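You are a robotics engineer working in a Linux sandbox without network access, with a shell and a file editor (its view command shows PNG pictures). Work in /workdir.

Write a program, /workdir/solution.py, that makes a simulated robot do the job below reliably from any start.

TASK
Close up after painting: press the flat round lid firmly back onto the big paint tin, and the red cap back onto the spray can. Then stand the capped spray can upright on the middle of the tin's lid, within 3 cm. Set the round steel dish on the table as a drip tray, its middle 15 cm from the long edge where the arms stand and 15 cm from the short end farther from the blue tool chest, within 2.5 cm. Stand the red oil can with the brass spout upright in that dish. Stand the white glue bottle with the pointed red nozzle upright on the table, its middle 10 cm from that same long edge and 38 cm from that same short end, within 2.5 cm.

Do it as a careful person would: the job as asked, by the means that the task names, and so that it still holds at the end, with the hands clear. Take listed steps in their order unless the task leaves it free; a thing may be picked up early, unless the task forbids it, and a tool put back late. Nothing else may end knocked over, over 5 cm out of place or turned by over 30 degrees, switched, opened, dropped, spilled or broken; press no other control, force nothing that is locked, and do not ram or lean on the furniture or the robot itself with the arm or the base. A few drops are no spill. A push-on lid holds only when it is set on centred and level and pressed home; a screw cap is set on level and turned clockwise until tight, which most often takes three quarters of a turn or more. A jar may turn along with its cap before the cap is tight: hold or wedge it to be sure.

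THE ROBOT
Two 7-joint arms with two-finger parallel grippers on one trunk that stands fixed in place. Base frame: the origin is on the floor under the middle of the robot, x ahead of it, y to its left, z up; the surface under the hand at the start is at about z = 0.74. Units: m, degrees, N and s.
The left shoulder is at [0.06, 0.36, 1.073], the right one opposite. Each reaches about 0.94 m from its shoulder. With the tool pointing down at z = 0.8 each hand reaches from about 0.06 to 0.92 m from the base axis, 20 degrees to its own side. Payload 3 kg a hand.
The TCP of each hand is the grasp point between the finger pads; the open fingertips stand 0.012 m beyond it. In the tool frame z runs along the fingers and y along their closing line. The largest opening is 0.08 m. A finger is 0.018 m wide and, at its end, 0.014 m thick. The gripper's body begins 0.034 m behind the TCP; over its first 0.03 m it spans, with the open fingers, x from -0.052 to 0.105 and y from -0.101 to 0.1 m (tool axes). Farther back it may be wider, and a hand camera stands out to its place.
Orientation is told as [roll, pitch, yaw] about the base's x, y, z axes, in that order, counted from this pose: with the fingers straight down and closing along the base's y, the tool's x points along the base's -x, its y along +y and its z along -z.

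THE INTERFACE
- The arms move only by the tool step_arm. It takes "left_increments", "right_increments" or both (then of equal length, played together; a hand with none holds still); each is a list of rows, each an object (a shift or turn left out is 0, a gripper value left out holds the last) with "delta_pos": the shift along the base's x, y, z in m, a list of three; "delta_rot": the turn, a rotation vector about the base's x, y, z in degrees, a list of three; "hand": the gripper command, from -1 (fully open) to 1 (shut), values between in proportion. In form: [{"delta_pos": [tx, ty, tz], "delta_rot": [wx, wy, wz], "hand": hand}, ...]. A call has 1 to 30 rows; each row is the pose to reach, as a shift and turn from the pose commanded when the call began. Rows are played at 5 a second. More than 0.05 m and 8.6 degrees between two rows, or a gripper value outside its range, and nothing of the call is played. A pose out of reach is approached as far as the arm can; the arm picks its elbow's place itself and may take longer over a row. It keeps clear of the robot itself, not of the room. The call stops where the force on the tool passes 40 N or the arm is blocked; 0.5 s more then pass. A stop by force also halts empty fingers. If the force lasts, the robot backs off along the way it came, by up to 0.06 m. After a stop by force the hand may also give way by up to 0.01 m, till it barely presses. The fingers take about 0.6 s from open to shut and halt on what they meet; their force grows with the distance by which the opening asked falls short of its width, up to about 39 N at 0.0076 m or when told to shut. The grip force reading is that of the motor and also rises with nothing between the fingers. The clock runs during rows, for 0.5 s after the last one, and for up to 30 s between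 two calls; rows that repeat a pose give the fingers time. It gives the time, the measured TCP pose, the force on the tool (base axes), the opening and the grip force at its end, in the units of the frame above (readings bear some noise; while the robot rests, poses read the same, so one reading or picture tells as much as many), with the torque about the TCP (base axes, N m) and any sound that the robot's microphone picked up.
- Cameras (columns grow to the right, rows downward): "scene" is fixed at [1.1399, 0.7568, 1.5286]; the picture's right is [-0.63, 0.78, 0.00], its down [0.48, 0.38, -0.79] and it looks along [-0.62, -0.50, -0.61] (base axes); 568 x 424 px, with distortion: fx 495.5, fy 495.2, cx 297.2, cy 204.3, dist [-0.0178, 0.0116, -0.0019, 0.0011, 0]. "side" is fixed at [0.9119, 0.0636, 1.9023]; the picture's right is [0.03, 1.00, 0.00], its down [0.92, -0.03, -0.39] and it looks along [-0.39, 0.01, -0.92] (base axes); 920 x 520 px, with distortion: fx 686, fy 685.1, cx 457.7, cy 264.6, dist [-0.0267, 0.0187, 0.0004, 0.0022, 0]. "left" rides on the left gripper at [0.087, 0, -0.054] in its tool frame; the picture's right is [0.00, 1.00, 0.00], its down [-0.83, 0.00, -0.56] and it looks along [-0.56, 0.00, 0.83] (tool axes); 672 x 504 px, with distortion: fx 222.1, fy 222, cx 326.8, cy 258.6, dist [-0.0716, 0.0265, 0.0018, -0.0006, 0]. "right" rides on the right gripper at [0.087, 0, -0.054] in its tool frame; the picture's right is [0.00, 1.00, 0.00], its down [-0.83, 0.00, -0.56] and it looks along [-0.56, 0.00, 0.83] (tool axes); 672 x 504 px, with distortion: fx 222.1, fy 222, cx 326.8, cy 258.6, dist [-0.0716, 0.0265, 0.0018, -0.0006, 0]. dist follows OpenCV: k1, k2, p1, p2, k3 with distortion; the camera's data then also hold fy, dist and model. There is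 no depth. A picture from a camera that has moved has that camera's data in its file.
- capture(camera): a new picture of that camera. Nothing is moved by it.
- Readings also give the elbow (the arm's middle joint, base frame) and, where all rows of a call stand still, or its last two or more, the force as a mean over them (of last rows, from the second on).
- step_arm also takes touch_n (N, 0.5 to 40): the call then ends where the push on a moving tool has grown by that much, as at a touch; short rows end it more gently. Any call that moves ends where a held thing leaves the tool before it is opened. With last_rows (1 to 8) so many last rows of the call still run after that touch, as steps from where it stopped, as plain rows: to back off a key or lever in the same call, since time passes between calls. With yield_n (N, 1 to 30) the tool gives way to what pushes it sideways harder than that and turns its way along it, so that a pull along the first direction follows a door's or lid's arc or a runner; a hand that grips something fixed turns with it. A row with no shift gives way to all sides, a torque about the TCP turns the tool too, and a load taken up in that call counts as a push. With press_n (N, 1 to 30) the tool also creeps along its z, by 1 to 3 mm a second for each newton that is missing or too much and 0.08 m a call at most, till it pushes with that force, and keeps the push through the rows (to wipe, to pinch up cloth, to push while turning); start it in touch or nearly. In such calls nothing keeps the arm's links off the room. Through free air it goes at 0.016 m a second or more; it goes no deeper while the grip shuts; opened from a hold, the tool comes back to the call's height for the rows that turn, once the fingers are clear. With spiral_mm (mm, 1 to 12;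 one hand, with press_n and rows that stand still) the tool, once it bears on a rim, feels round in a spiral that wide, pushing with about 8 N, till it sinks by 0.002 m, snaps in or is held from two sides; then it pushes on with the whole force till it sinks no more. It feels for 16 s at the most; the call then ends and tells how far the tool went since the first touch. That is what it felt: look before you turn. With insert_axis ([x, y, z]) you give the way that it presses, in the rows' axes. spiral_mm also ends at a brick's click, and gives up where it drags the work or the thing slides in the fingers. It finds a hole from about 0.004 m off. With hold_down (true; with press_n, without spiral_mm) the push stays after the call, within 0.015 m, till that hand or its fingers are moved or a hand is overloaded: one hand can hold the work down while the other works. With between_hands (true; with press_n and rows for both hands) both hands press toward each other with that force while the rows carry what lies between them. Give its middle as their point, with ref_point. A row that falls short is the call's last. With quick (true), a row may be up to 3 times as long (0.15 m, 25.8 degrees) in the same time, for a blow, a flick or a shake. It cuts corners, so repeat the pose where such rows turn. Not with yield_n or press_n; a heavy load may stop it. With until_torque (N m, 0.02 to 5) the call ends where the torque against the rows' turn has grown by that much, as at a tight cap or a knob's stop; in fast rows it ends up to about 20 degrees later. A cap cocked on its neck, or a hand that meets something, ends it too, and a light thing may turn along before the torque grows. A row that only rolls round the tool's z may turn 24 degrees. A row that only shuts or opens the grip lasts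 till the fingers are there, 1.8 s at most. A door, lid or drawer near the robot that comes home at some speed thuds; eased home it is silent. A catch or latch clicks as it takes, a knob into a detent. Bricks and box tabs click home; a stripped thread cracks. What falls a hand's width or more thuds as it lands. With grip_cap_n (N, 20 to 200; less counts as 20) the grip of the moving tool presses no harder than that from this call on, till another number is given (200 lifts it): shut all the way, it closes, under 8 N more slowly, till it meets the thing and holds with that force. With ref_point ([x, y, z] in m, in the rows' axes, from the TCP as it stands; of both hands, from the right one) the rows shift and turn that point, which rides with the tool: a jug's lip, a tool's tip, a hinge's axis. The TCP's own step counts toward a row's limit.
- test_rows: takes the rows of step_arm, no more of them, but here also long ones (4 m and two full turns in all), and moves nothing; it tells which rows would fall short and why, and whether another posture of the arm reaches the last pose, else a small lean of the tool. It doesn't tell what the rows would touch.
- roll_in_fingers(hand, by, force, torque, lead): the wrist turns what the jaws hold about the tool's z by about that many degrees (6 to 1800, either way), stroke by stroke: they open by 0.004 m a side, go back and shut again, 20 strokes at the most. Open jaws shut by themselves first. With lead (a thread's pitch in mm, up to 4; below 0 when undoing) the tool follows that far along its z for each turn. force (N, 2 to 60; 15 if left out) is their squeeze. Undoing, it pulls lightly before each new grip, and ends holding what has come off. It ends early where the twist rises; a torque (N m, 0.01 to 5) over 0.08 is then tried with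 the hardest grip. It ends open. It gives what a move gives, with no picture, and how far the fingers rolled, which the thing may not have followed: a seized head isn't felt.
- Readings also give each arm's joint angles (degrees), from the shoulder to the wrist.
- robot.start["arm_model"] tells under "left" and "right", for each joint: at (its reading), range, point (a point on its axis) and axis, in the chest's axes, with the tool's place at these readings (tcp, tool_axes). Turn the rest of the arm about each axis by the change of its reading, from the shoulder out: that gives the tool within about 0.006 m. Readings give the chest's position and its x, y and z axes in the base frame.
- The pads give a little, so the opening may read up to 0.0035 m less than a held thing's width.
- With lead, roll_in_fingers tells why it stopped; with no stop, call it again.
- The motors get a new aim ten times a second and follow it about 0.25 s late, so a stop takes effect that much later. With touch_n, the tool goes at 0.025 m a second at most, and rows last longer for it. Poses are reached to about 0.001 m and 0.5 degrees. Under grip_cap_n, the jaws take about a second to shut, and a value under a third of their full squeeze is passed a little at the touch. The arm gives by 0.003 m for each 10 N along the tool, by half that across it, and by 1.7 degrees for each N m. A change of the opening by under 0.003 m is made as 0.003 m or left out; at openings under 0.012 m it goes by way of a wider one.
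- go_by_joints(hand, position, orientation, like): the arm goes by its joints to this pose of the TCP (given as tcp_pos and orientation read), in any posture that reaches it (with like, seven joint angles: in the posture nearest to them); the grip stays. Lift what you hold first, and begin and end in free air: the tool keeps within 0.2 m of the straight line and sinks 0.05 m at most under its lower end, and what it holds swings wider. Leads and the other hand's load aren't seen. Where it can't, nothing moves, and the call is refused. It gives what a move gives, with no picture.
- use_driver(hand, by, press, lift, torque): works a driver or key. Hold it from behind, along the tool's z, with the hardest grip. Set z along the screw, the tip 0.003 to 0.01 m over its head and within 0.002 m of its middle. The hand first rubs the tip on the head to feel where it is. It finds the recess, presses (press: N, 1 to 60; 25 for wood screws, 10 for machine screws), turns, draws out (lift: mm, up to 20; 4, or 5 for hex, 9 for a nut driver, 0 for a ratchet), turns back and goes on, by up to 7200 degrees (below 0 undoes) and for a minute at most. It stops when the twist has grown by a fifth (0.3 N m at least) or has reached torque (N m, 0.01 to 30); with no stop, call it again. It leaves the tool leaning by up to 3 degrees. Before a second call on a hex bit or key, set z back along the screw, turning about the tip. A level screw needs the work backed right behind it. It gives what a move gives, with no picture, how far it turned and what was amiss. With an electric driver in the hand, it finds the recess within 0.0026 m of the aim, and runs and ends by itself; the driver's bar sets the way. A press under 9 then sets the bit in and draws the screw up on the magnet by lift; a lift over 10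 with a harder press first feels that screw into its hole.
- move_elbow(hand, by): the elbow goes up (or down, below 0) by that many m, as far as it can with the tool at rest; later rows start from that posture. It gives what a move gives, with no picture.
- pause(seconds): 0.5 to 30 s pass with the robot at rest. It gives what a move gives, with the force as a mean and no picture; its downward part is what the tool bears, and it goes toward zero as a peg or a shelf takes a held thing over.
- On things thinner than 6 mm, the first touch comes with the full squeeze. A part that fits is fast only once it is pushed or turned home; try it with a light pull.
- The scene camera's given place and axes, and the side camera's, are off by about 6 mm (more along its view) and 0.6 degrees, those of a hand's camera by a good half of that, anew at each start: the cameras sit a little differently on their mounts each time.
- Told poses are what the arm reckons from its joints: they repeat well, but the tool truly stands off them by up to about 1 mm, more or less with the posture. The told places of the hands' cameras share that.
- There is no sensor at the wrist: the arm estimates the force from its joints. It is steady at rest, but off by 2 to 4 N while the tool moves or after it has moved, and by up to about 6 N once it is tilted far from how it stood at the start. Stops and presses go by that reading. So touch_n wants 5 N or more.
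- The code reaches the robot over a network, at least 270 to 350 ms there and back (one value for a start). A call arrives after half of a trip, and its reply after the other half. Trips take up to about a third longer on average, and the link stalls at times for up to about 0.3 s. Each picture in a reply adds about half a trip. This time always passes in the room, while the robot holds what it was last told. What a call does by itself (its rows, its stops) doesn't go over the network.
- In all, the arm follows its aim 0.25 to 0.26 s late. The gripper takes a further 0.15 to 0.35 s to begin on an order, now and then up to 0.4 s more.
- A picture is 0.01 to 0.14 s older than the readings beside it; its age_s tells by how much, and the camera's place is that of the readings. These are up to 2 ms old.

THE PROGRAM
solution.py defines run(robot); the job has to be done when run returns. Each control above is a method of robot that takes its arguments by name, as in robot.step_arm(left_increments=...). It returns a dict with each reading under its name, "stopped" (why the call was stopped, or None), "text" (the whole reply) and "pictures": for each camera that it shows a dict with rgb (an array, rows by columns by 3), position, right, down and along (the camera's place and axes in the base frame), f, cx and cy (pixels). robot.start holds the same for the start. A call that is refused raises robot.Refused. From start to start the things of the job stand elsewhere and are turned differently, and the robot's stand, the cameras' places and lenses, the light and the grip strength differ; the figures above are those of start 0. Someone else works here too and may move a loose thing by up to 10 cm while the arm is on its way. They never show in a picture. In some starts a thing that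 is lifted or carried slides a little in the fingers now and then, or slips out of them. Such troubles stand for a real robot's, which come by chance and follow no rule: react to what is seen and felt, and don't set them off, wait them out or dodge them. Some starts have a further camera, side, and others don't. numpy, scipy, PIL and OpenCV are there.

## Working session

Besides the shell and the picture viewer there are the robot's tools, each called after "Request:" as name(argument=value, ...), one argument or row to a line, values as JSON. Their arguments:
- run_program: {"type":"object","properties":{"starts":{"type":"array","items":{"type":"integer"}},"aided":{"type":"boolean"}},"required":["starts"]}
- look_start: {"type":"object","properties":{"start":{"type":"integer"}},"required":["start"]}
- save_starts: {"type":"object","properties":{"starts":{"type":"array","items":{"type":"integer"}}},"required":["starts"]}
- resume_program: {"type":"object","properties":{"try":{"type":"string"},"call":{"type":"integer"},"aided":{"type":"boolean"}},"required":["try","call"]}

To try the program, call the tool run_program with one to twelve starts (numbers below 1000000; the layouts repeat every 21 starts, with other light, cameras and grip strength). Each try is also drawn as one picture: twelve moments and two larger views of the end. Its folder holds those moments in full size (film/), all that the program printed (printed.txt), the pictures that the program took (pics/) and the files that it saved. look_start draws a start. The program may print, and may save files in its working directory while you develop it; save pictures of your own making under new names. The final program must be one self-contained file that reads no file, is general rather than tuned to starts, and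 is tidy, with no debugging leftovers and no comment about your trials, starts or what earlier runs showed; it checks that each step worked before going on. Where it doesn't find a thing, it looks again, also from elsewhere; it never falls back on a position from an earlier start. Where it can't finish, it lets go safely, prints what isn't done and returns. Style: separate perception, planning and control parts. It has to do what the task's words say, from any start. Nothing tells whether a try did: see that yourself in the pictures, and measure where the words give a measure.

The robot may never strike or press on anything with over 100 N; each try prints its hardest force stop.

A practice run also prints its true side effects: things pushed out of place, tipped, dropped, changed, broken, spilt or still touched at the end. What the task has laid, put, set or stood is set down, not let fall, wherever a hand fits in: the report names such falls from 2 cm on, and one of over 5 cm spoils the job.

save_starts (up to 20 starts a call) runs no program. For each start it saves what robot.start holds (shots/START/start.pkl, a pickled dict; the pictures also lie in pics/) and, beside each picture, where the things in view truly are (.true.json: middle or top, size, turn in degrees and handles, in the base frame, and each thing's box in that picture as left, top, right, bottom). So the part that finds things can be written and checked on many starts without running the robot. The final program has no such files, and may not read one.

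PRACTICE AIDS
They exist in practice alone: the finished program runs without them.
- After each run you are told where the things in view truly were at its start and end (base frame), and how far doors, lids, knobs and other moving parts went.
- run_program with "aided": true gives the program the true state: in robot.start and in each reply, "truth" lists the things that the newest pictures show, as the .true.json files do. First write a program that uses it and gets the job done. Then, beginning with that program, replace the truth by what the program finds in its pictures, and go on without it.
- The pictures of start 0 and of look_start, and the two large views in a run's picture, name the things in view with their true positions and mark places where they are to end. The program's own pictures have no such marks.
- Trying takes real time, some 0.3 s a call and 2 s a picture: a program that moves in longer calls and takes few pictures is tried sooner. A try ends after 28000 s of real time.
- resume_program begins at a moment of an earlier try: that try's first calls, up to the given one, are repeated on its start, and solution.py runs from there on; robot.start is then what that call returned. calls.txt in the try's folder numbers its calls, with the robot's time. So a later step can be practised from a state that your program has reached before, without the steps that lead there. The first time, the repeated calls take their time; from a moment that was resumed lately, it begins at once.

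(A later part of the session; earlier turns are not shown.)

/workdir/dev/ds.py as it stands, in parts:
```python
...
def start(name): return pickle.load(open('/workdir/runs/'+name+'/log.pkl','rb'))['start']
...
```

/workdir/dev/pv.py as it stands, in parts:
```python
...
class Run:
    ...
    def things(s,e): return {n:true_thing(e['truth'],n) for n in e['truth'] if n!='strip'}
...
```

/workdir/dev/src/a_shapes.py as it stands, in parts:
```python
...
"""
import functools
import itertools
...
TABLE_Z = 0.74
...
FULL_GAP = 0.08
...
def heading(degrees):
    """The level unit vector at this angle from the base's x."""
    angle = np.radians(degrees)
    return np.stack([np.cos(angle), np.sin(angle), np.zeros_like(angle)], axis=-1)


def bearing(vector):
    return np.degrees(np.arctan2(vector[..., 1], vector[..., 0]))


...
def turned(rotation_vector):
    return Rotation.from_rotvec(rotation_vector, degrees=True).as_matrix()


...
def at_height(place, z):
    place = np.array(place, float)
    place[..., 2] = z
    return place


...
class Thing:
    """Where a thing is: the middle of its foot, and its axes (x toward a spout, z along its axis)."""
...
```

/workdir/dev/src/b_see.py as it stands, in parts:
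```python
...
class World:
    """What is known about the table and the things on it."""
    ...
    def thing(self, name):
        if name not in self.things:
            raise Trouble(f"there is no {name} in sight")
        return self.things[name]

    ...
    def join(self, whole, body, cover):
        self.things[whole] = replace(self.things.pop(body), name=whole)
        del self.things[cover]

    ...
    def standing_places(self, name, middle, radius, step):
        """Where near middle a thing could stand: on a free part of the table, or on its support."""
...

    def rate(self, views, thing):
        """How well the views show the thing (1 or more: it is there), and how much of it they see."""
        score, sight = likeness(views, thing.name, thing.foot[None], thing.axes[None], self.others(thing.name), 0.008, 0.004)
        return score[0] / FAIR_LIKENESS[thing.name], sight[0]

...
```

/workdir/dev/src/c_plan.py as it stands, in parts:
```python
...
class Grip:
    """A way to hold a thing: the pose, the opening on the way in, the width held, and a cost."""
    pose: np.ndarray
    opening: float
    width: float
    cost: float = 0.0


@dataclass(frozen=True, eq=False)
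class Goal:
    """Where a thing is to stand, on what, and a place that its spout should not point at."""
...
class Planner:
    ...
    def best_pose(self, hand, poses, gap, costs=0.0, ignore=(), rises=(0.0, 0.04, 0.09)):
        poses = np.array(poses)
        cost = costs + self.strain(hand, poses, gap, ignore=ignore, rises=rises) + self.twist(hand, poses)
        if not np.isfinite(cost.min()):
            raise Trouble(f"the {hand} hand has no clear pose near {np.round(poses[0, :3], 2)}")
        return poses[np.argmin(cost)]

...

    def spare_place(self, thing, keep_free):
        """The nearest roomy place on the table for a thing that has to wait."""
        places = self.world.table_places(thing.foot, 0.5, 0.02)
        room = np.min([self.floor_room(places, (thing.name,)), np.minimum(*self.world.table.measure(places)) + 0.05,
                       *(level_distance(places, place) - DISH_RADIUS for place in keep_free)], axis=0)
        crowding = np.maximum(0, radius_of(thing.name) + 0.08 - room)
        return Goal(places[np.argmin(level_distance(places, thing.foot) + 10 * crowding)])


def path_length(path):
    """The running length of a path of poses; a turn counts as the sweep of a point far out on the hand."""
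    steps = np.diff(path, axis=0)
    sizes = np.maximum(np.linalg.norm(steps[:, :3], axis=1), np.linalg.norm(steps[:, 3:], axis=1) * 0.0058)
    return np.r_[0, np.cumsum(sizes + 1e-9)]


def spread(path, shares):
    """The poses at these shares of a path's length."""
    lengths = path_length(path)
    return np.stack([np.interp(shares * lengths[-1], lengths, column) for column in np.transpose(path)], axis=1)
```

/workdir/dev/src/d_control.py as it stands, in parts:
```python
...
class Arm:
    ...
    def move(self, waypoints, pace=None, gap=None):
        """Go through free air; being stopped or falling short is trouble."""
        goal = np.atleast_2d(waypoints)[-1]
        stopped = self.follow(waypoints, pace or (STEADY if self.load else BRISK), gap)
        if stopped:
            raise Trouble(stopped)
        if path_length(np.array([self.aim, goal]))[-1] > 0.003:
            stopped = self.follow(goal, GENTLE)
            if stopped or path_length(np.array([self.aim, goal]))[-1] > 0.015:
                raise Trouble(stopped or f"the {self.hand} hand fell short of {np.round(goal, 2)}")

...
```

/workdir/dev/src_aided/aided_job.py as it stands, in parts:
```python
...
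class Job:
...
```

```bash
cd /workdir/dev; cat > ed.py <<'E'
class F:
    def __init__(s,n):
        import glob; s.p=glob.glob(f'/workdir/dev/src/{n}_*.py')[0]; s.s=open(s.p).read()
    def __enter__(s): return s
    def __exit__(s,t,*a):
        if t is None: open(s.p,'w').write(s.s)
    def sub(s,a,b,many=False):
        assert a in s.s,a
        assert many or s.s.count(a)==1,('twice',a)
        s.s=s.s.replace(a,b)
    def cut(s,a,b,new):
        i=s.s.index(a); j=s.s.index(b,i+1) if b else len(s.s); s.s=s.s[:i]+new+s.s[j:]
E
rm src/aided_job.py; sed -i 's#src/#src_aided/#g' mk_aided.sh; python3 - <<'E'
from ed import F
with F('a') as f: f.sub("import functools","import contextlib\nimport functools")
with F('b') as f:
    f.sub('''    def rate(self''','''    def note_standing(self, thing):
        """Believe that a thing just let go has settled upright on what is under it."""
        foot = next(iter(self.standing_places(thing.name, thing.foot, 0, 1)), thing.foot)
        self.things[thing.name] = Thing(thing.name, foot, turned(thing.righting) @ thing.axes)

    def rate(self''')
with F('c') as f:
    f.sub('''    cost: float = 0.0
''','''    cost: float = 0.0

    def holds(self, gap):
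        return gap > 0.001 and abs(gap - self.width) < 0.006
''')
    f.sub('''    def spare_place(''','''    def lookouts(self, hand, place):
        """Poses from which the hand's camera looks at a place from different sides."""
        facing = bearing(place - self.arms[hand].shoulder)
        for yaw in (facing - 75, facing, facing + 75):
            poses = np.array([np.r_[at_height(place - back * heading(yaw) - short * heading(facing), TABLE_Z + height), 0, 0, yaw]
                              for back in (0.05, 0.12) for short in (0, 0.1, 0.2, 0.35) for height in (0.28, 0.35, 0.43)])
            with contextlib.suppress(Trouble):
                yield self.best_pose(hand, poses, FULL_GAP, 10 * np.linalg.norm(poses[:, :3] - place, axis=1), rises=(0,))

    def spare_place(''')
    f.sub('''def spread(path''','''def pose_distance(a, b):
    return path_length(np.array([a, b]))[-1]


def spread(path''')
with F('d') as f:
    f.sub("path_length(np.array([self.aim, goal]))[-1]","pose_distance(self.aim, goal)",True)
E
cat > spy.py <<'E'


# ---------------- development harness (not part of the final program)
import pickle, time, traceback, sys, builtins
NAMES={'paint tin':'tin','spray can':'can','steel parts dish':'dish','oil can':'oil','glue bottle':'glue'}
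OUT=open('say.txt','w'); LOG=[]; TRUE={}
def true_things(reply):
    out={}
    for t in reply.get('truth') or []:
        n=NAMES.get(t['name'])
        if t['name']=='lid': n='lid' if t['size'][0]>0.09 else 'cap'
        if t['name']=='table front strip': n='strip'
        if n: out[n]=t
    return out
def where():
    f=sys._getframe(2); names=[]
    while f:
        if isinstance(f.f_locals.get('self'),Job) and f.f_code.co_name not in('do','attempt','take_step','<listcomp>','look','watch','w'): names.append(f.f_code.co_name)
        f=f.f_back
    return '/'.join(names[::-1])
def say(*a): builtins.print(f"[{len(LOG)} {JOB.link.readings['clock']}]",*a,file=OUT,flush=True)
def print(*a): builtins.print(len(LOG),*a); say('***',*a)
class Spy:
    def __init__(s,robot):
        s.r=robot; s.start=dict(robot.start); s.Refused=robot.Refused; TRUE.update(true_things(robot.start))
        if NO_SIDE(robot): s.start['pictures']={k:v for k,v in s.start['pictures'].items() if k!='side'}
    def __getattr__(s,name):
        def f(**kw):
            rep=getattr(s.r,name)(**kw)
            new=true_things(rep); TRUE.update(new)
            LOG.append(dict(n=len(LOG)+1,name=name,tag=where(),kw=kw,rep={k:v for k,v in rep.items() if k not in('pictures','truth')},truth=dict(TRUE),fresh=list(new),
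                pics={k:{a:b for a,b in v.items() if a!='rgb'} for k,v in rep.get('pictures',{}).items()},
                belief={n:(t.foot,t.axes) for n,t in JOB.world.things.items()},lost=dict(JOB.world.lost),aim={h:a.aim for h,a in JOB.arms.items()},
                load={h:(a.load.name,a.load.foot,a.load.axes) for h,a in JOB.arms.items() if a.load}))
            h=[l for l in rep['text'].splitlines() if l.startswith('heard')]
            if h or name in('move_elbow','go_by_joints'): say('   ',name,where(),h,*([rep[kw['hand']+'_joint angles'][:3],'from',JOB.link.readings[kw['hand']+'_joint angles'][:3]] if 'hand' in kw else []))
            return rep
        return f
def NO_SIDE(robot): return False
_adopt=World.adopt
def adopt(self,options,*a,**k):
    name=options[0][0].name; old=self.things.get(name); r=_adopt(self,options,*a,**k); t=self.things.get(name)
    say(where(),name,r,[round(float(o[1]),2) for o in options],*([t.foot,f'tilt {t.tilt:.0f}'] if t else []),*([ 'd',np.round(1000*(t.foot-old.foot),1)] if old else []))
    return r
World.adopt=adopt
_init=Job.__init__
def init(self,robot):
    global JOB; JOB=self; _init(self,robot)
Job.__init__=init
_run=run
def run(robot):
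    np.set_printoptions(precision=4,suppress=True,linewidth=200)
    try: _run(Spy(robot))
    except Exception: print(traceback.format_exc())
    finally:
        w=JOB.world; say('end')
        pickle.dump(dict(log=LOG,start={k:v for k,v in robot.start.items() if k!='pictures'},cams={k:(c.whites,c.offset) for k,c in JOB.cameras.items()},
            table=w.table and (w.table.corner,w.table.inward,w.table.along),clutter=None if w.clutter is None else w.clutter.astype(np.float16),belief={n:(t.foot,t.axes) for n,t in w.things.items()}),open('log.pkl','wb'))
E
cat > mk.sh <<'E'
#!/bin/bash
# mk.sh [extra files...]: build solution.py
cd /workdir/dev; cat src/a_shapes.py src/b_see.py src/c_plan.py src/d_control.py src/e_job.py "$@" > ../solution.py; python3 -m pyflakes ../solution.py 2>/dev/null | head; python3 -c "exec(open('/workdir/solution.py').read())"; wc -l ../solution.py
E
chmod +x mk.sh; ./mk.sh spy.py; df -h /workdir | tail -1; du -sh /workdir/runs
```

```text
1757 ../solution.py
/dev/vda        252G  2.3G   79G   3% /
604M	/workdir/runs
```

Request:
run_program(
  starts=[16,17,18,19,20,21],
  aided=true,
)

```text
start 16: the program ran to its end; ended at 352 s after 175 calls; force stops 0; side effects: none; picture: runs/012_start16/film.png
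truly, at the start (base frame, m): paint tin middle [0.6, 0.291, 0.818], turned 119.0 degrees; spray can middle [0.36, -0.028, 0.829], turned -118.0 degrees; lid middle [0.39, 0.29, 0.742], turned -90.0 degrees; steel parts dish middle [0.55, -0.36, 0.761], turned -90.0 degrees; table front strip top [0.41, 0.12, 0.74], turned -90.0 degrees; oil can middle [0.389, -0.161, 0.833], turned 173.0 degrees; parts dish top [0.55, -0.36, 0.754], turned -90.0 degrees; glue bottle middle [0.749, 0.189, 0.827], turned -106.0 degrees; red test probe middle [0.641, -0.188, 0.773], turned 155.0 degrees; wall switch toggle middle [0.623, -0.164, 0.756], turned to -26.0 degrees (shut -26.0, open 26.0); wall switch middle [0.637, -0.171, 0.756], turned -98.0 degrees; red test lead middle [0.67, -0.187, 0.765]; multimeter dial middle [0.736, 0.51, 0.779], turned to -60.0 degrees (shut -60.0, open 60.0); black test lead middle [0.664, -0.183, 0.747]; red lead plug middle [0.656, -0.222, 0.744], turned 146.0 degrees; spare lead with a bare end middle [0.706, -0.169, 0.767]
truly, at the end (base frame, m): paint tin middle [0.6, 0.291, 0.818], turned 119.0 degrees; spray can middle [0.6, 0.289, 0.988], turned -118.0 degrees; lid middle [0.601, 0.291, 0.897], turned -124.0 degrees; steel parts dish middle [0.433, -0.306, 0.761], turned -92.0 degrees; table front strip top [0.41, 0.12, 0.74], turned -90.0 degrees; oil can middle [0.462, -0.31, 0.847], turned 172.0 degrees; parts dish top [0.433, -0.306, 0.754], turned -92.0 degrees; glue bottle middle [0.382, -0.076, 0.827], turned -61.0 degrees
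truly, parts that move: wall switch toggle turns from -26 (shut) to 26 (open) degrees: -26 at the start, -26 to -26 on the way, -26 at the end; multimeter dial turns from -60 (shut) to 60 (open) degrees: -60 at the start, -60 to -60 on the way, -60 at the end; large diagonal pliers handle turns from 0 (shut) to 32 (open) degrees: 0 at the start, 0 to 0 on the way, 0 at the end; chrome tape hook slides from 0 (shut) to 950 (open) mm: -0 at the start, -0 to -0 on the way, -0 at the end; chrome tape lock slides from 0 (shut) to 5 (open) mm: 0 at the start, 0 to 0 on the way, 0 at the end; socket case lid turns from 0 (shut) to 165 (open) degrees: -0 at the start, -0 to -0 on the way, -0 at the end

start 17: the program ran to its end; ended at 335 s after 187 calls; force stops 2, the hardest at 40 N; side effects: none; picture: runs/012_start17/film.png
truly, at the start (base frame, m): paint tin middle [0.876, 0.362, 0.818], turned -99.0 degrees; spray can middle [0.697, 0.149, 0.829], turned 128.0 degrees; lid middle [0.59, 0.34, 0.742], turned -90.0 degrees; steel parts dish middle [0.569, -0.297, 0.761], turned -161.0 degrees; table front strip top [0.61, 0.17, 0.74], turned -90.0 degrees; oil can middle [0.676, -0.041, 0.833], turned -12.0 degrees; parts dish top [0.569, -0.297, 0.754], turned -161.0 degrees; glue bottle middle [0.814, 0.116, 0.827], turned 81.0 degrees; lid middle [0.6, 0.18, 0.766], turned -90.0 degrees; red test probe middle [0.841, -0.138, 0.773], turned 155.0 degrees
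truly, at the end (base frame, m): paint tin middle [0.876, 0.362, 0.818], turned -99.0 degrees; spray can middle [0.875, 0.361, 0.988], turned 129.0 degrees; lid middle [0.874, 0.363, 0.897], turned -114.0 degrees; steel parts dish middle [0.633, -0.257, 0.761], turned -155.0 degrees; table front strip top [0.61, 0.17, 0.74], turned -90.0 degrees; oil can middle [0.602, -0.26, 0.847], turned 4.0 degrees; parts dish top [0.633, -0.257, 0.754], turned -155.0 degrees; glue bottle middle [0.584, -0.027, 0.827], turned 81.0 degrees
truly, parts that move: wall switch toggle turns from -26 (shut) to 26 (open) degrees: -26 at the start, -26 to -26 on the way, -26 at the end; multimeter dial turns from -60 (shut) to 60 (open) degrees: -60 at the start, -60 to -60 on the way, -60 at the end; chrome tape hook slides from 0 (shut) to 950 (open) mm: -0 at the start, -0 to -0 on the way, -0 at the end
125 Trouble: not where it was: the dish

start 18: the program ran to its end; ended at 330 s after 166 calls; force stops 0; side effects: none; picture: runs/012_start18/film.png
truly, at the start (base frame, m): paint tin middle [0.829, 0.269, 0.818], turned -164.0 degrees; spray can middle [0.446, 0.008, 0.829], turned 48.0 degrees; lid middle [0.49, 0.29, 0.742], turned -90.0 degrees; steel parts dish middle [0.57, -0.198, 0.761], turned -161.0 degrees; table front strip top [0.51, 0.12, 0.74], turned -90.0 degrees; oil can middle [0.629, 0.018, 0.833], turned -98.0 degrees; parts dish top [0.57, -0.198, 0.754], turned -161.0 degrees; glue bottle middle [0.693, 0.201, 0.827], turned -103.0 degrees; lid middle [0.5, 0.13, 0.766], turned -90.0 degrees; red test probe middle [0.741, -0.188, 0.773], turned 155.0 degrees; wall switch middle [0.737, -0.171, 0.756], turned -98.0 degrees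; red test lead middle [0.77, -0.187, 0.765]
truly, at the end (base frame, m): paint tin middle [0.829, 0.269, 0.818], turned -164.0 degrees; spray can middle [0.829, 0.271, 0.988], turned 47.0 degrees; lid middle [0.829, 0.27, 0.897], turned -127.0 degrees; steel parts dish middle [0.532, -0.307, 0.761], turned -158.0 degrees; table front strip top [0.51, 0.12, 0.74], turned -90.0 degrees; oil can middle [0.56, -0.296, 0.847], turned -158.0 degrees; parts dish top [0.532, -0.307, 0.754], turned -158.0 degrees; glue bottle middle [0.481, -0.077, 0.827], turned -103.0 degrees
truly, parts that move: multimeter dial turns from -60 (shut) to 60 (open) degrees: -60 at the start, -60 to -60 on the way, -60 at the end; wall switch toggle turns from -26 (shut) to 26 (open) degrees: -26 at the start, -26 to -26 on the way, -26 at the end; chrome tape hook slides from 0 (shut) to 950 (open) mm: -0 at the start, -0 to -0 on the way, -0 at the end

start 19: the program ran to its end; ended at 496 s after 257 calls; force stops 0; side effects: none; picture: runs/012_start19/film.png
truly, at the start (base frame, m): paint tin middle [0.897, 0.345, 0.818], turned 30.0 degrees; spray can middle [0.555, -0.077, 0.829], turned -58.0 degrees; lid middle [0.59, 0.34, 0.742], turned -90.0 degrees; steel parts dish middle [0.623, -0.331, 0.761], turned 1.0 degrees; table front strip top [0.61, 0.17, 0.74], turned -90.0 degrees; oil can middle [0.717, 0.005, 0.833], turned 99.0 degrees; parts dish top [0.623, -0.331, 0.754], turned 1.0 degrees; glue bottle middle [0.826, 0.145, 0.827], turned -81.0 degrees; lid middle [0.6, 0.18, 0.766], turned -90.0 degrees
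truly, at the end (base frame, m): paint tin middle [0.897, 0.345, 0.818], turned 30.0 degrees; spray can middle [0.898, 0.346, 0.988], turned -27.0 degrees; lid middle [0.896, 0.348, 0.897], turned -115.0 degrees; steel parts dish middle [0.633, -0.257, 0.761], turned -6.0 degrees; table front strip top [0.61, 0.17, 0.74], turned -90.0 degrees; oil can middle [0.605, -0.265, 0.847], turned 14.0 degrees; parts dish top [0.633, -0.257, 0.754], turned -6.0 degrees; glue bottle middle [0.583, -0.026, 0.827], turned -79.0 degrees
truly, parts that move: wall switch toggle turns from -26 (shut) to 26 (open) degrees: -26 at the start, -26 to -26 on the way, -26 at the end; multimeter dial turns from -60 (shut) to 60 (open) degrees: -60 at the start, -60 to -60 on the way, -60 at the end
103 Trouble: not where it was: the closed tin
125 Trouble: not where it was: the closed tin
164 Trouble: the dish left the right hand
198 Trouble: the oil left the right hand
231 Trouble: the glue left the left hand

start 20: the program ran to its end; ended at 324 s after 169 calls; force stops 0; side effects: none; picture: runs/012_start20/film.png
truly, at the start (base frame, m): paint tin middle [0.728, 0.386, 0.818], turned -13.0 degrees; spray can middle [0.653, 0.181, 0.829], turned 18.0 degrees; lid middle [0.54, 0.34, 0.742], turned -90.0 degrees; steel parts dish middle [0.552, -0.326, 0.761], turned -131.0 degrees; table front strip top [0.56, 0.17, 0.74], turned -90.0 degrees; oil can middle [0.62, -0.036, 0.833], turned 167.0 degrees; parts dish top [0.552, -0.326, 0.754], turned -131.0 degrees; glue bottle middle [0.894, 0.266, 0.827], turned -141.0 degrees; lid middle [0.55, 0.18, 0.766], turned -90.0 degrees; red test probe middle [0.791, -0.138, 0.773], turned 155.0 degrees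; wall switch middle [0.787, -0.121, 0.756], turned -98.0 degrees; red test lead middle [0.82, -0.137, 0.765]
truly, at the end (base frame, m): paint tin middle [0.728, 0.386, 0.818], turned -13.0 degrees; spray can middle [0.729, 0.386, 0.99], turned 18.0 degrees; lid middle [0.728, 0.386, 0.899], turned -114.0 degrees; steel parts dish middle [0.582, -0.256, 0.761], turned -129.0 degrees; table front strip top [0.56, 0.17, 0.74], turned -90.0 degrees; oil can middle [0.609, -0.263, 0.847], turned 167.0 degrees; parts dish top [0.582, -0.256, 0.754], turned -129.0 degrees; glue bottle middle [0.533, -0.026, 0.827], turned -171.0 degrees
truly, parts that move: wall switch toggle turns from -26 (shut) to 26 (open) degrees: -26 at the start, -26 to -26 on the way, -26 at the end; multimeter dial turns from -60 (shut) to 60 (open) degrees: -60 at the start, -60 to -60 on the way, -60 at the end; socket case lid turns from 0 (shut) to 165 (open) degrees: -0 at the start, -0 to -0 on the way, -0 at the end

start 21: the program ran to its end; ended at 331 s after 172 calls; force stops 0; side effects: none; picture: runs/012_start21/film.png
truly, at the start (base frame, m): paint tin middle [0.678, 0.395, 0.818], turned -28.0 degrees; spray can middle [0.437, -0.067, 0.829], turned 138.0 degrees; lid middle [0.49, 0.34, 0.742], turned -90.0 degrees; steel parts dish middle [0.587, -0.3, 0.761], turned -78.0 degrees; table front strip top [0.51, 0.17, 0.74], turned -90.0 degrees; oil can middle [0.584, -0.021, 0.833], turned -123.0 degrees; parts dish top [0.587, -0.3, 0.754], turned -78.0 degrees; glue bottle middle [0.699, 0.244, 0.827], turned -103.0 degrees; red test probe middle [0.741, -0.138, 0.773], turned 155.0 degrees; red test lead middle [0.77, -0.137, 0.765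]; wall switch middle [0.737, -0.121, 0.756], turned -98.0 degrees; red lead plug middle [0.756, -0.172, 0.744], turned 146.0 degrees; black test lead middle [0.764, -0.133, 0.747]; spare lead with a bare end middle [0.806, -0.119, 0.767]; lid middle [0.5, 0.18, 0.766], turned -90.0 degrees; black lead plug middle [0.82, -0.111, 0.744], turned 80.0 degrees
truly, at the end (base frame, m): paint tin middle [0.678, 0.395, 0.818], turned -28.0 degrees; spray can middle [0.678, 0.395, 0.99], turned -177.0 degrees; lid middle [0.678, 0.395, 0.899], turned -116.0 degrees; steel parts dish middle [0.532, -0.257, 0.761], turned -77.0 degrees; table front strip top [0.51, 0.17, 0.74], turned -90.0 degrees; oil can middle [0.556, -0.245, 0.847], turned -153.0 degrees; parts dish top [0.532, -0.257, 0.754], turned -77.0 degrees; glue bottle middle [0.481, -0.029, 0.827], turned -73.0 degrees; lid middle [0.678, 0.395, 1.074], turned -45.0 degrees
truly, parts that move: multimeter dial turns from -60 (shut) to 60 (open) degrees: -60 at the start, -60 to -60 on the way, -60 at the end; wall switch toggle turns from -26 (shut) to 26 (open) degrees: -26 at the start, -26 to -26 on the way, -26 at the end
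```

```bash
cd /workdir/runs; cut -c1-170 012_start17/say.txt; for i in 16 18 19 20 21; do echo $i; egrep "heard|elbow|joints|False" 012_start$i/say.txt | cut -c1-170; done; cat ../dev/lg.py
```

```text
[20 52.5] close_tin/drag_lid lid True [1.88, 1.88] [0.5903 0.3402 0.74  ] tilt 0 d [ 0.8 -0.   0. ]
[27 67.6] close_tin/drag_lid lid True [0.05, 1.89] [0.5541 0.5423 0.74  ] tilt 0 d [  38.1 -130.8   -0. ]
[34 81.0] close_tin/drag_lid lid True [1.27, 1.82] [0.5271 0.6652 0.74  ] tilt 0 d [ 14.7 -21.1  -0. ]
[42 93.2] close_tin/drag_lid lid True [1.78, 1.77] [0.5157 0.6977 0.74  ] tilt 0 d [ 6.  -3.4 -0. ]
[50 104.2] close_tin/drag_lid lid True [1.69, 1.69] [0.5111 0.7041 0.74  ] tilt 0 d [ 2.6 -0.3  0. ]
[57 116.3]     move_elbow close_tin/carry_lid/travel/mend_posture [] [-82.1, 61.6, 17.3] from [-86.6, 62.9, 22.1]
[62 124.3]     move_elbow close_tin/carry_lid/lay_lid/travel/mend_posture [] [-29.3, 57.2, 13.5] from [-41.3, 61.4, 32.4]
[67 133.4]     move_elbow close_tin/press_lid/travel/mend_posture [] [-31.8, 59.7, 12.6] from [-31.8, 59.7, 12.6]
[71 140.4] close_tin/press_lid lid True [1.77, 1.77] [0.8643 0.3843 0.896 ] tilt 0 d [ 0.7 -0.4  0. ]
[71 140.4] close_tin/press_lid can False [0.73, 0.72] [0.697  0.1489 0.74  ] tilt 0 d [0. 0. 0.]
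[74 147.0]     step_arm close_tin/press_lid ['heard: snap']
[79 154.5] close_tin/press_lid lid True [1.86, 1.85] [0.8739 0.3641 0.896 ] tilt 0 d [-2.1  2.3 -0. ]
[79 154.5] close_tin/press_lid can False [0.75, 0.74] [0.697  0.1489 0.74  ] tilt 0 d [0. 0. 0.]
[87 168.5] cap_can/bring/pick cap True [1.52, 1.52] [0.5999 0.1804 0.74  ] tilt 0 d [0.1 0.4 0. ]
[94 181.0] cap_can/bring cap True [1.43, 1.43] [0.6967 0.1513 0.9434] tilt 0 d [-0.2  1.7  0.6]
[94 181.0] cap_can/bring can True [1.45, 1.45] [0.6978 0.1491 0.74  ] tilt 0 d [0.8 0.3 0. ]
[97 188.5]     step_arm cap_can ['heard: snap']
[104 199.5] bring/pick capped can True [1.72, 1.72] [0.6967 0.1489 0.74  ] tilt 0 d [-1.  -0.2 -0. ]
[111 212.8] bring capped can True [1.78, 1.78] [0.876  0.3623 0.9303] tilt 0 d [-0.   1.4  0.4]
[111 212.8] bring closed tin True [1.28, 1.29] [0.8759 0.363  0.74  ] tilt 0 d [-0.   1.2  0. ]
[118 222.9] leave capped can True [1.8, 1.8] [0.8756 0.3618 0.9005] tilt 0 d [ 0.7 -0.3 -0. ]
[119 222.9]     move_elbow bring/pick/travel/park/mend_posture [] [8.4, 38.9, -14.5] from [15.9, 41.2, -28.0]
[121 230.8]     go_by_joints bring/pick/travel/mend_posture [] [-41.3, -2.9, -5.8] from [22.0, -7.5, -66.4]
[125 237.8] bring/pick dish False [0.09, 0.94] [ 0.5683 -0.2967  0.74  ] tilt 0 d [0. 0. 0.]
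[125 237.8] *** Trouble: not where it was: the dish
[128 237.8] find_lost_things dish True [1.48] [ 0.6404 -0.2319  0.74  ] tilt 0
[132 243.8] bring/pick dish True [1.63, 1.63] [ 0.6413 -0.231   0.74  ] tilt 0 d [0.8 0.9 0. ]
[139 252.9] bring dish True [1.39, 1.39] [ 0.6288 -0.2578  0.7697] tilt 2 d [-3.8 -0.9 -0. ]
[146 262.4] leave dish True [1.66, 1.66] [ 0.6326 -0.2563  0.74  ] tilt 0 d [-0.9  0.6  0. ]
[150 267.4] bring/pick oil True [1.69, 1.69] [ 0.703  -0.0467  0.74  ] tilt 0 d [ 0.  -0.1 -0. ]
[157 279.2] bring oil True [1.66, 1.65] [ 0.621  -0.258   0.8045] tilt 4 d [-10.9  -1.3  -4.5]
[157 279.2] bring dish True [1.66, 1.66] [ 0.6313 -0.2572  0.74  ] tilt 0 d [-1.4 -0.9  0. ]
[164 291.3] leave oil True [1.39, 1.39] [ 0.6304 -0.2572  0.754 ] tilt 0 d [-0.2  0.2 -0. ]
[166 298.2]     go_by_joints bring/pick/travel/mend_posture [] [-44.3, -2.9, -3.1] from [-13.4, -3.5, -33.2]
[170 305.2] bring/pick glue True [1.72, 1.72] [0.8138 0.1164 0.74  ] tilt 0 d [-0.1  0.5  0. ]
[177 316.8] bring glue True [1.77, 1.77] [ 0.5822 -0.0272  0.7704] tilt 1 d [-0.2 -0.3  0.6]
[184 326.2] leave glue True [1.9, 1.9] [ 0.5836 -0.027   0.74  ] tilt 0 d [ 0.1 -0.2  0. ]
[187 333.6] inspect capped can True [2.01, 2.01] [0.876  0.3616 0.9005] tilt 0 d [ 0.4 -0.2 -0. ]
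[187 333.6] inspect closed tin True [1.3, 1.31] [0.8758 0.3621 0.74  ] tilt 0 d [-0.1 -0.9 -0. ]
[187 333.6] inspect dish True [1.64, 1.64] [ 0.6312 -0.2578  0.74  ] tilt 0 d [-0.1 -0.6 -0. ]
[187 333.6] inspect glue True [1.84, 1.83] [ 0.5831 -0.0276  0.74  ] tilt 0 d [-0.5 -0.6  0. ]
[187 333.6] inspect oil True [1.51, 1.51] [ 0.6297 -0.2576  0.754 ] tilt 0 d [-0.7 -0.4 -0. ]
[187 333.6] end
16
[29 75.9]     move_elbow close_tin/drag_lid/travel/mend_posture [] [-81.9, 12.2, 23.3] from [-82.0, 12.1, 23.4]
[43 100.3]     move_elbow close_tin/carry_lid/travel/mend_posture [] [-102.6, 54.7, 13.6] from [-102.6, 54.7, 13.6]
[59 131.7]     step_arm close_tin/press_lid ['heard: snap']
[60 133.1]     move_elbow close_tin/press_lid/travel/mend_posture [] [-38.7, 12.4, 42.2] from [-38.7, 12.4, 42.2]
[69 146.0]     move_elbow cap_can/bring/pick/travel/park/mend_posture [] [-35.1, 7.1, 43.2] from [-35.1, 7.0, 43.2]
[71 151.3]     go_by_joints cap_can/bring/pick/travel/mend_posture [] [-40.6, -2.9, -6.6] from [11.6, -5.2, -57.0]
[79 168.0]     move_elbow cap_can/bring/travel/mend_posture [] [40.2, 38.2, 14.2] from [19.3, 45.1, 35.1]
[86 182.2]     step_arm cap_can ['heard: snap']
[98 208.1]     move_elbow bring/travel/mend_posture [] [-59.2, -12.8, 112.3] from [-50.1, -22.1, 103.4]
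[110 225.6]     move_elbow bring/pick/travel/park/mend_posture [] [-109.4, 7.7, 119.5] from [-79.0, 36.8, 104.1]
[112 233.6]     go_by_joints bring/pick/travel/mend_posture [] [-46.9, -2.8, -0.2] from [-10.0, -3.5, -36.2]
[132 265.3]     go_by_joints bring/pick/travel/mend_posture [] [-46.5, -3.1, -0.6] from [-137.1, 26.8, 101.7]
[140 283.4]     move_elbow bring/travel/mend_posture [] [-93.9, -23.2, 153.6] from [-61.3, -40.2, 120.2]
[152 301.6]     move_elbow bring/pick/travel/park/mend_posture [] [-103.7, -44.7, 158.3] from [-91.7, -50.5, 138.0]
[172 341.7]     move_elbow inspect/park/mend_posture [] [-91.0, 12.8, 117.8] from [-73.8, 37.0, 98.8]
18
[43 102.5]     move_elbow close_tin/carry_lid/travel/mend_posture [] [-80.5, 51.6, 6.9] from [-89.0, 52.8, 14.5]
[48 111.2]     move_elbow close_tin/carry_lid/lay_lid/travel/mend_posture [] [-31.5, 54.7, 22.7] from [-35.2, 56.1, 28.1]
[53 121.0]     move_elbow close_tin/press_lid/travel/mend_posture [] [-25.8, 56.0, 10.1] from [-33.6, 57.6, 21.2]
[61 139.7]     step_arm close_tin/press_lid ['heard: snap']
[84 180.2]     step_arm cap_can ['heard: snap']
[107 226.2]     go_by_joints bring/pick/travel/mend_posture [] [-43.2, -3.0, -4.0] from [22.5, -8.0, -66.7]
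[133 269.3]     move_elbow bring/travel/mend_posture [] [13.8, 36.0, 22.4] from [6.7, 38.3, 31.1]
[163 318.6]     move_elbow inspect/park/mend_posture [] [-74.3, 5.5, 113.2] from [-63.3, 22.0, 88.5]
19
[43 96.1]     move_elbow close_tin/carry_lid/travel/mend_posture [] [-75.0, 60.4, 9.3] from [-82.3, 61.8, 17.1]
[48 104.7]     move_elbow close_tin/carry_lid/lay_lid/travel/mend_posture [] [-28.2, 60.4, 15.6] from [-34.1, 62.3, 25.5]
[53 114.5]     move_elbow close_tin/press_lid/travel/mend_posture [] [-30.7, 62.7, 14.8] from [-30.7, 62.7, 14.8]
[75 153.5]     step_arm close_tin/press_lid ['heard: snap']
[89 180.8]     step_arm cap_can ['heard: snap']
[103 208.4] bring closed tin False [0.96, 0.97] [0.8966 0.3466 0.74  ] tilt 0 d [0. 0. 0.]
[106 208.4] find_lost_things closed tin False [0.97]
[108 219.9]     go_by_joints find_lost_things/look_round/travel/mend_posture [] [-42.8, -3.0, -4.3] from [23.5, -7.7, -67.7]
[111 228.9]     move_elbow find_lost_things/look_round/travel/mend_posture [] [31.5, 38.3, 18.0] from [17.5, 43.8, 40.3]
[114 234.9]     move_elbow find_lost_things/look_round/travel/mend_posture [] [28.1, 29.4, 15.3] from [17.4, 31.5, 29.2]
[117 240.7]     move_elbow find_lost_things/look_round/park/mend_posture [] [28.2, 37.6, 11.8] from [19.4, 39.6, 25.1]
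[121 248.4]     move_elbow bring/travel/mend_posture [] [-1.8, -4.0, -44.2] from [-1.8, -4.0, -44.2]
[125 258.1] bring closed tin False [1.0, 0.98] [0.8951 0.3452 0.74  ] tilt 0 d [0. 0. 0.]
[128 258.1] find_lost_things closed tin False [0.97]
[130 270.1]     go_by_joints find_lost_things/look_round/travel/mend_posture [] [-30.1, -2.9, -16.8] from [-16.2, -3.3, -30.3]
[133 278.1]     move_elbow find_lost_things/look_round/travel/mend_posture [] [28.5, 38.4, 22.2] from [23.0, 40.3, 30.8]
[136 283.9]     move_elbow find_lost_things/look_round/travel/mend_posture [] [22.1, 29.8, 22.7] from [13.9, 32.3, 33.5]
[139 289.8]     move_elbow find_lost_things/look_round/park/mend_posture [] [21.2, 38.5, 22.1] from [14.9, 40.6, 31.8]
[143 297.4]     move_elbow bring/travel/mend_posture [] [-0.2, -4.4, -45.6] from [-0.2, -4.4, -45.6]
[163 338.5]     move_elbow bring/travel/mend_posture [] [7.0, 32.8, 4.9] from [7.0, 32.8, 4.9]
[170 346.1]     move_elbow bring/pick/travel/mend_posture [] [10.9, 32.4, 9.0] from [10.9, 32.4, 9.0]
[178 360.4]     move_elbow bring/travel/mend_posture [] [10.2, 34.2, 6.0] from [10.2, 34.2, 6.0]
[197 388.7]     move_elbow bring/travel/mend_posture [] [13.6, 51.3, 24.4] from [11.4, 52.2, 27.8]
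[223 435.6]     go_by_joints bring/pick/travel/mend_posture [] [-35.1, -3.0, -11.8] from [-5.6, -4.0, -40.6]
20
[43 99.1]     move_elbow close_tin/carry_lid/travel/mend_posture [] [-73.3, 56.3, 3.0] from [-84.8, 57.6, 14.6]
[48 106.6]     move_elbow close_tin/carry_lid/lay_lid/travel/mend_posture [] [-36.2, 37.9, 8.6] from [-46.5, 39.6, 20.5]
[53 116.2]     move_elbow close_tin/press_lid/travel/mend_posture [] [-38.3, 41.6, 6.8] from [-38.3, 41.5, 6.8]
[72 150.8]     step_arm close_tin/press_lid ['heard: snap']
[87 178.0]     step_arm cap_can ['heard: snap']
[110 218.6]     go_by_joints bring/pick/travel/mend_posture [] [-38.0, -2.8, -9.0] from [24.7, -8.3, -68.6]
[151 288.5] bring/pick closed tin False [0.77, 0.75] [0.729  0.3863 0.74  ] tilt 0 d [0. 0. 0.]
[166 313.1]     move_elbow inspect/park/mend_posture [] [68.5, 14.4, -33.7] from [87.1, 18.5, -51.9]
21
[43 96.3]     move_elbow close_tin/carry_lid/travel/mend_posture [] [-86.1, 52.7, 11.4] from [-86.1, 52.7, 11.4]
[48 103.2]     move_elbow close_tin/carry_lid/lay_lid/travel/mend_posture [] [-56.3, 36.0, 26.5] from [-61.6, 37.8, 32.4]
[53 112.4]     move_elbow close_tin/press_lid/travel/mend_posture [] [-48.5, 38.2, 13.6] from [-57.5, 40.0, 23.6]
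[71 145.3]     step_arm close_tin/press_lid ['heard: snap']
[74 153.0]     go_by_joints cap_can/bring/pick/travel/mend_posture [] [-37.3, -2.9, -9.7] from [15.2, -6.1, -60.2]
[82 169.9]     move_elbow cap_can/bring/travel/mend_posture [] [43.0, 50.8, 9.1] from [28.7, 54.8, 26.5]
[89 184.4]     step_arm cap_can ['heard: snap']
[101 211.6]     move_elbow bring/travel/mend_posture [] [30.9, 16.4, 17.9] from [12.2, 19.5, 37.0]
[114 235.8]     go_by_joints bring/pick/travel/mend_posture [] [-37.6, -2.8, -9.4] from [-9.1, -3.6, -37.1]
[169 320.1]     move_elbow inspect/park/mend_posture [] [-35.9, 7.7, 75.5] from [-51.7, 33.4, 80.0]
import pickle,sys,glob,numpy as np
def load_log(run):
    d=glob.glob(f'/workdir/runs/{run}')[0]
    return pickle.load(open(d+'/log.pkl','rb'))
if __name__=='__main__':
    L=load_log(sys.argv[1])['log']; a,b=int(sys.argv[2]),int(sys.argv[3]); h=sys.argv[4] if len(sys.argv)>4 else 'left'; nm=sys.argv[5] if len(sys.argv)>5 else 'lid'
    for e in L:
        if a<=e['n']<=b:
            r=e['rep']; kw={k:(len(v) if isinstance(v,list) and 'incr' in k else v) for k,v in e['kw'].items()}
            t=e['truth'].get(nm,{})
            print(e['n'],e['name'],kw,r.get('clock'),r.get(h+'_tcp_pos'),r.get(h+'_ft_force'),r.get(h+'_wrist_torque'),r.get(h+'_finger_gap'),r['stopped'],[l for l in r['text'].splitlines() if l.startswith('heard')],t.get('centre'),t.get('tilt'),'*' if nm in e['fresh'] else '')
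```

```bash
cd /workdir/dev; python3 lg.py 012_start17 71 83 | cut -c1-260; python3 - <<'E'
import pickle
L=pickle.load(open('/workdir/runs/012_start17/log.pkl','rb'))['log']
for e in L:
    if e['rep']['stopped'] and 'touch' not in e['rep']['stopped']: print(e['n'],e['tag'],e['rep']['stopped'])
print(L[120]['rep']['text'][:300]); print(L[73]['rep']['text'][:500])
E
for r in 18 19; do python3 lg.py 012_start$r 57 76 | grep -v capture | cut -c1-220; done
```

```text
71 capture {'camera': 'side'} None None None None None None [] [0.864, 0.384, 0.899] 0 *
72 step_arm {'left_increments': 6} 144.3 [0.846, 0.4198, 0.924] [0.8, 0.5, -0.4] [0.07, 0.08, -0.1] 0.0 None [] [0.864, 0.384, 0.899] 0 *
73 step_arm {'left_increments': 11, 'touch_n': 6.0} 147.0 [0.8463, 0.4206, 0.9148] [-0.4, 0.3, -1.1] [0.04, -0.05, -0.07] 0.0 stopped in row 10 (left hand): the force on the tool changed by as much as was asked; the commanded pose now lies on the row's line, a
74 step_arm {'left_increments': 17, 'press_n': 8, 'insert_axis': [0, 0, -1]} 151.2 [0.8582, 0.3985, 0.9128] [0.7, -0.5, 0.6] [0.05, 0.27, -0.03] 0.0009 stopped in row 17 (left hand): the force on the tool passed its limit at 40 N (the readings are from after t
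75 step_arm {'left_increments': 3} 152.6 [0.8579, 0.3988, 0.9268] [0.8, 0.1, -1.1] [-0.04, 0.13, -0.23] 0.0 None [] [0.874, 0.363, 0.897] 0 *
76 step_arm {'left_increments': 5} 154.5 [0.8751, 0.3619, 0.9931] [0.9, -0.8, -0.5] [0.1, 0.25, -0.18] 0.0 None [] [0.874, 0.363, 0.897] 0 *
77 capture {'camera': 'left'} None None None None None None [] [0.874, 0.363, 0.897] 0 *
78 capture {'camera': 'scene'} None None None None None None [] [0.874, 0.363, 0.897] 0 *
79 capture {'camera': 'side'} None None None None None None [] [0.874, 0.363, 0.897] 0 *
80 step_arm {'left_increments': 5} 158.2 [0.8755, 0.3619, 0.9232] [-0.9, -0.8, -0.3] [0.07, 0.01, 0.22] 0.0 None [] [0.874, 0.363, 0.897] 0 *
81 step_arm {'left_increments': 11, 'touch_n': 6.0} 160.9 [0.8757, 0.3616, 0.9128] [-0.7, -0.6, 0.1] [0.05, 0.17, 0.15] 0.0 stopped in row 10 (left hand): the force on the tool changed by as much as was asked; the commanded pose now lies on the row's line, as 
82 step_arm {'left_increments': 4} 162.5 [0.8757, 0.3616, 0.9126] [-3.0, -0.5, 8.2] [0.07, 0.25, 0.15] 0.0 None [] [0.874, 0.363, 0.897] 0 *
83 step_arm {'left_increments': 6} 164.5 [0.8755, 0.3617, 0.9864] [-0.4, -0.5, -0.3] [0.03, 0.04, -0.23] 0.0 None [] [0.874, 0.363, 0.897] 0 *
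22 close_tin/drag_lid stopped in row 5 (left hand): the force on the tool changed by as much as was asked; the commanded pose now lies on the row's line, as far along as the tool got
23 close_tin/drag_lid stopped in row 30 (left hand): the force on the tool passed its limit at 40 N (the readings are from after the stop); the commanded pose is now the measured one
29 close_tin/drag_lid stopped in row 6 (left hand): the force on the tool changed by as much as was asked; the commanded pose now lies on the row's line, as far along as the tool got
36 close_tin/drag_lid stopped in row 4 (left hand): the force on the tool changed by as much as was asked; the commanded pose now lies on the row's line, as far along as the tool got
44 close_tin/drag_lid stopped in row 5 (left hand): the force on the tool changed by as much as was asked; the commanded pose now lies on the row's line, as far along as the tool got
73 close_tin/press_lid stopped in row 10 (left hand): the force on the tool changed by as much as was asked; the commanded pose now lies on the row's line, as far along as the tool got
74 close_tin/press_lid stopped in row 17 (left hand): the force on the tool passed its limit at 40 N (the readings are from after the stop); the commanded pose is now the measured one
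81 close_tin/press_lid stopped in row 10 (left hand): the force on the tool changed by as much as was asked; the commanded pose now lies on the row's line, as far along as the tool got
96 cap_can/bring stopped in row 16 (left hand): the force on the tool changed by as much as was asked; the commanded pose now lies on the row's line, as far along as the tool got
113 bring stopped in row 10 (left hand): the force on the tool changed by as much as was asked; the commanded pose now lies on the row's line, as far along as the tool got
141 bring stopped in row 9 (right hand): the force on the tool changed by as much as was asked; the commanded pose now lies on the row's line, as far along as the tool got
159 bring stopped in row 17 (right hand): the force on the tool changed by as much as was asked; the commanded pose now lies on the row's line, as far along as the tool got
179 bring stopped in row 9 (left hand): the force on the tool changed by as much as was asked; the commanded pose now lies on the row's line, as far along as the tool got
clock: 233.7
left_tcp_pos: [0.4295, 0.7605, 1.1396]
left_orientation: [-0.1, -0.3, -0.1]
left_ft_force: [1.2, -1.2, -0.9]
left_wrist_torque: [0.08, 0.29, -0.01]
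left_finger_gap: 0.0801
left_gripper_force: 0.0
left_joint angles: [-13.4, -3.5, -33.2, 111.8, -1.7, 71.0, -46.0]
left_elbow: [0.098, 0.414
clock: 151.2
left_tcp_pos: [0.8582, 0.3985, 0.9128]
left_orientation: [0.1, -19.9, -0.1]
left_ft_force: [0.7, -0.5, 0.6]
left_wrist_torque: [0.05, 0.27, -0.03]
left_finger_gap: 0.0009
left_gripper_force: 0.0
left_joint angles: [11.7, 48.1, -19.3, 78.4, 23.4, 36.9, -15.5]
left_elbow: [0.3469, 0.328, 1.2262]
right_tcp_pos: [0.4297, -0.7599, 1.1403]
right_orientation: [0.0, 0.0, 0.1]
right_ft_force: [-1.3, 0.4, 0.1]
right_wrist_torque: [0.0, -0.24, 0.19]
right_finger_gap: 0.0801
right_gripper_force
58 step_arm {'left_increments': 6} 132.8 [0.8075, 0.3321, 0.9237] [-0.3, -1.0, -0.2] [-0.06, 0.06, 0.16] 0.0 None [] [0.82, 0.293, 0.899] 0 *
59 step_arm {'left_increments': 11, 'touch_n': 6.0} 135.4 [0.8076, 0.332, 0.9143] [0.3, -0.5, -0.4] [-0.04, 0.18, 0.12] 0.0 stopped in row 9 (left hand): the force on the tool changed by as much as was asked; the command
60 step_arm {'left_increments': 17, 'press_n': 8, 'insert_axis': [0, 0, -1]} 139.7 [0.8161, 0.3083, 0.9122] [-1.9, 2.9, 6.7] [-0.01, 0.25, 0.02] 0.0 None [] [0.829, 0.271, 0.897] 0 *
61 step_arm {'left_increments': 3} 141.2 [0.8157, 0.3075, 0.9218] [-1.6, 0.7, -1.4] [-0.21, -0.14, -0.06] 0.0 None ['heard: snap'] [0.829, 0.27, 0.897] 0 *
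62 step_arm {'left_increments': 1} 142.3 [0.8162, 0.308, 0.9274] [-0.7, -0.4, -0.7] [-0.1, 0.01, -0.05] 0.0 None [] [0.829, 0.27, 0.897] 0 *
63 step_arm {'left_increments': 5} 144.2 [0.8293, 0.2688, 0.9943] [-0.9, -1.0, -1.0] [-0.08, -0.04, -0.11] 0.0 None [] [0.829, 0.27, 0.897] 0 *
67 step_arm {'left_increments': 5} 148.2 [0.8296, 0.2692, 0.923] [0.5, 0.8, -1.7] [-0.14, 0.04, 0.11] 0.0 None [] [0.829, 0.27, 0.897] 0 *
68 step_arm {'left_increments': 11, 'touch_n': 6.0} 150.9 [0.8294, 0.2694, 0.9123] [-0.3, -0.7, 0.3] [0.06, -0.03, 0.26] 0.0 stopped in row 9 (left hand): the force on the tool changed by as much as was asked; the comman
69 step_arm {'left_increments': 4} 152.6 [0.8295, 0.2693, 0.9121] [-3.7, -0.4, 8.9] [0.07, 0.07, 0.26] 0.0 None [] [0.829, 0.27, 0.897] 0 *
70 step_arm {'left_increments': 6} 154.7 [0.8289, 0.2689, 0.986] [1.4, 0.3, -2.1] [-0.08, 0.19, -0.11] 0.0 None [] [0.829, 0.27, 0.897] 0 *
71 step_arm {'left_increments': 16} 159.1 [0.5006, 0.1298, 0.847] [-1.0, -0.8, -0.5] [0.05, -0.06, 0.04] 0.08 None [] [0.829, 0.27, 0.897] 0 *
75 step_arm {'left_increments': 4} 162.9 [0.5003, 0.1298, 0.8073] [-0.2, 0.6, -2.1] [-0.16, 0.08, 0.1] 0.08 None [] [0.829, 0.27, 0.897] 0 *
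76 step_arm {'left_increments': 9, 'touch_n': 6.0} 165.5 [0.4999, 0.13, 0.7664] [0.5, 1.4, -0.1] [-0.17, 0.11, 0.23] 0.08 None [] [0.829, 0.27, 0.897] 0 *
58 step_arm {'left_increments': 6} 125.8 [0.8656, 0.4038, 0.9236] [2.5, 0.8, 1.4] [-0.05, -0.13, -0.04] 0.0 None [] [0.884, 0.368, 0.899] 6 *
59 step_arm {'left_increments': 11, 'touch_n': 6.0} 128.3 [0.8662, 0.4046, 0.9148] [-0.2, 1.4, 2.5] [-0.1, -0.08, 0.15] 0.0 stopped in row 7 (left hand): the force on the tool changed by as much as was asked; the command
60 step_arm {'left_increments': 17, 'press_n': 8, 'insert_axis': [0, 0, -1]} 132.6 [0.8782, 0.3847, 0.9141] [-1.0, 7.3, 8.3] [-0.26, 0.15, 0.1] 0.0 None [] [0.896, 0.349, 0.897] 2 *
61 step_arm {'left_increments': 3} 134.0 [0.8781, 0.3814, 0.9254] [1.5, 0.9, -0.8] [-0.09, 0.13, -0.1] 0.0 None [] [0.896, 0.348, 0.897] 1 *
62 step_arm {'left_increments': 5} 136.0 [0.8964, 0.3438, 0.9887] [1.3, 3.4, -0.3] [-0.43, 0.05, -0.18] 0.0 None [] [0.896, 0.348, 0.897] 1 *
63 step_arm {'left_increments': 1} 137.1 [0.8962, 0.3469, 0.9935] [2.4, 1.1, -0.8] [-0.16, 0.01, -0.07] 0.0 None [] [0.896, 0.348, 0.897] 1 *
67 step_arm {'left_increments': 5} 140.8 [0.8961, 0.3464, 0.9233] [0.8, 1.7, 2.7] [-0.04, -0.07, -0.05] 0.0 None [] [0.896, 0.348, 0.897] 1 *
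68 step_arm {'left_increments': 11, 'touch_n': 6.0} 143.8 [0.8967, 0.346, 0.9132] [2.2, 1.2, 2.1] [-0.05, 0.09, 0.01] 0.0 stopped in row 11 (left hand): the force on the tool changed by as much as was asked; the commande
69 step_arm {'left_increments': 4} 145.5 [0.8968, 0.3461, 0.9129] [0.7, 1.5, 8.1] [-0.04, 0.13, 0.01] 0.0 None [] [0.897, 0.348, 0.897] 1 *
70 step_arm {'left_increments': 5} 147.4 [0.8972, 0.3464, 0.9128] [-0.8, 0.7, 17.3] [-0.04, 0.2, 0.01] 0.0 None [] [0.897, 0.348, 0.897] 2 *
71 step_arm {'left_increments': 4} 149.1 [0.8971, 0.3463, 0.9127] [-0.5, 1.7, 23.4] [-0.01, 0.21, 0.01] 0.0 None [] [0.897, 0.348, 0.897] 2 *
72 step_arm {'left_increments': 3} 150.6 [0.8971, 0.3463, 0.9126] [-2.7, 1.8, 28.5] [-0.01, 0.26, 0.02] 0.0 None [] [0.897, 0.348, 0.897] 2 *
73 step_arm {'left_increments': 3} 152.0 [0.897, 0.3463, 0.9126] [0.1, 1.3, 31.4] [0.03, 0.19, -0.01] 0.0 None [] [0.897, 0.348, 0.897] 2 *
74 step_arm {'left_increments': 3} 153.5 [0.897, 0.3463, 0.9125] [-0.5, 1.2, 33.9] [0.05, 0.23, 0.0] 0.0 None [] [0.897, 0.348, 0.897] 2 *
75 step_arm {'left_increments': 6} 155.6 [0.8935, 0.3464, 0.9668] [1.6, 2.0, -2.4] [-0.2, 0.0, -0.15] 0.0 None ['heard: snap'] [0.896, 0.348, 0.897] 1 *
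76 step_arm {'left_increments': 13} 159.4 [0.5994, 0.1805, 0.8464] [0.5, 0.8, 2.2] [-0.1, -0.03, -0.11] 0.0796 None [] [0.896, 0.348, 0.897] 1 *
```

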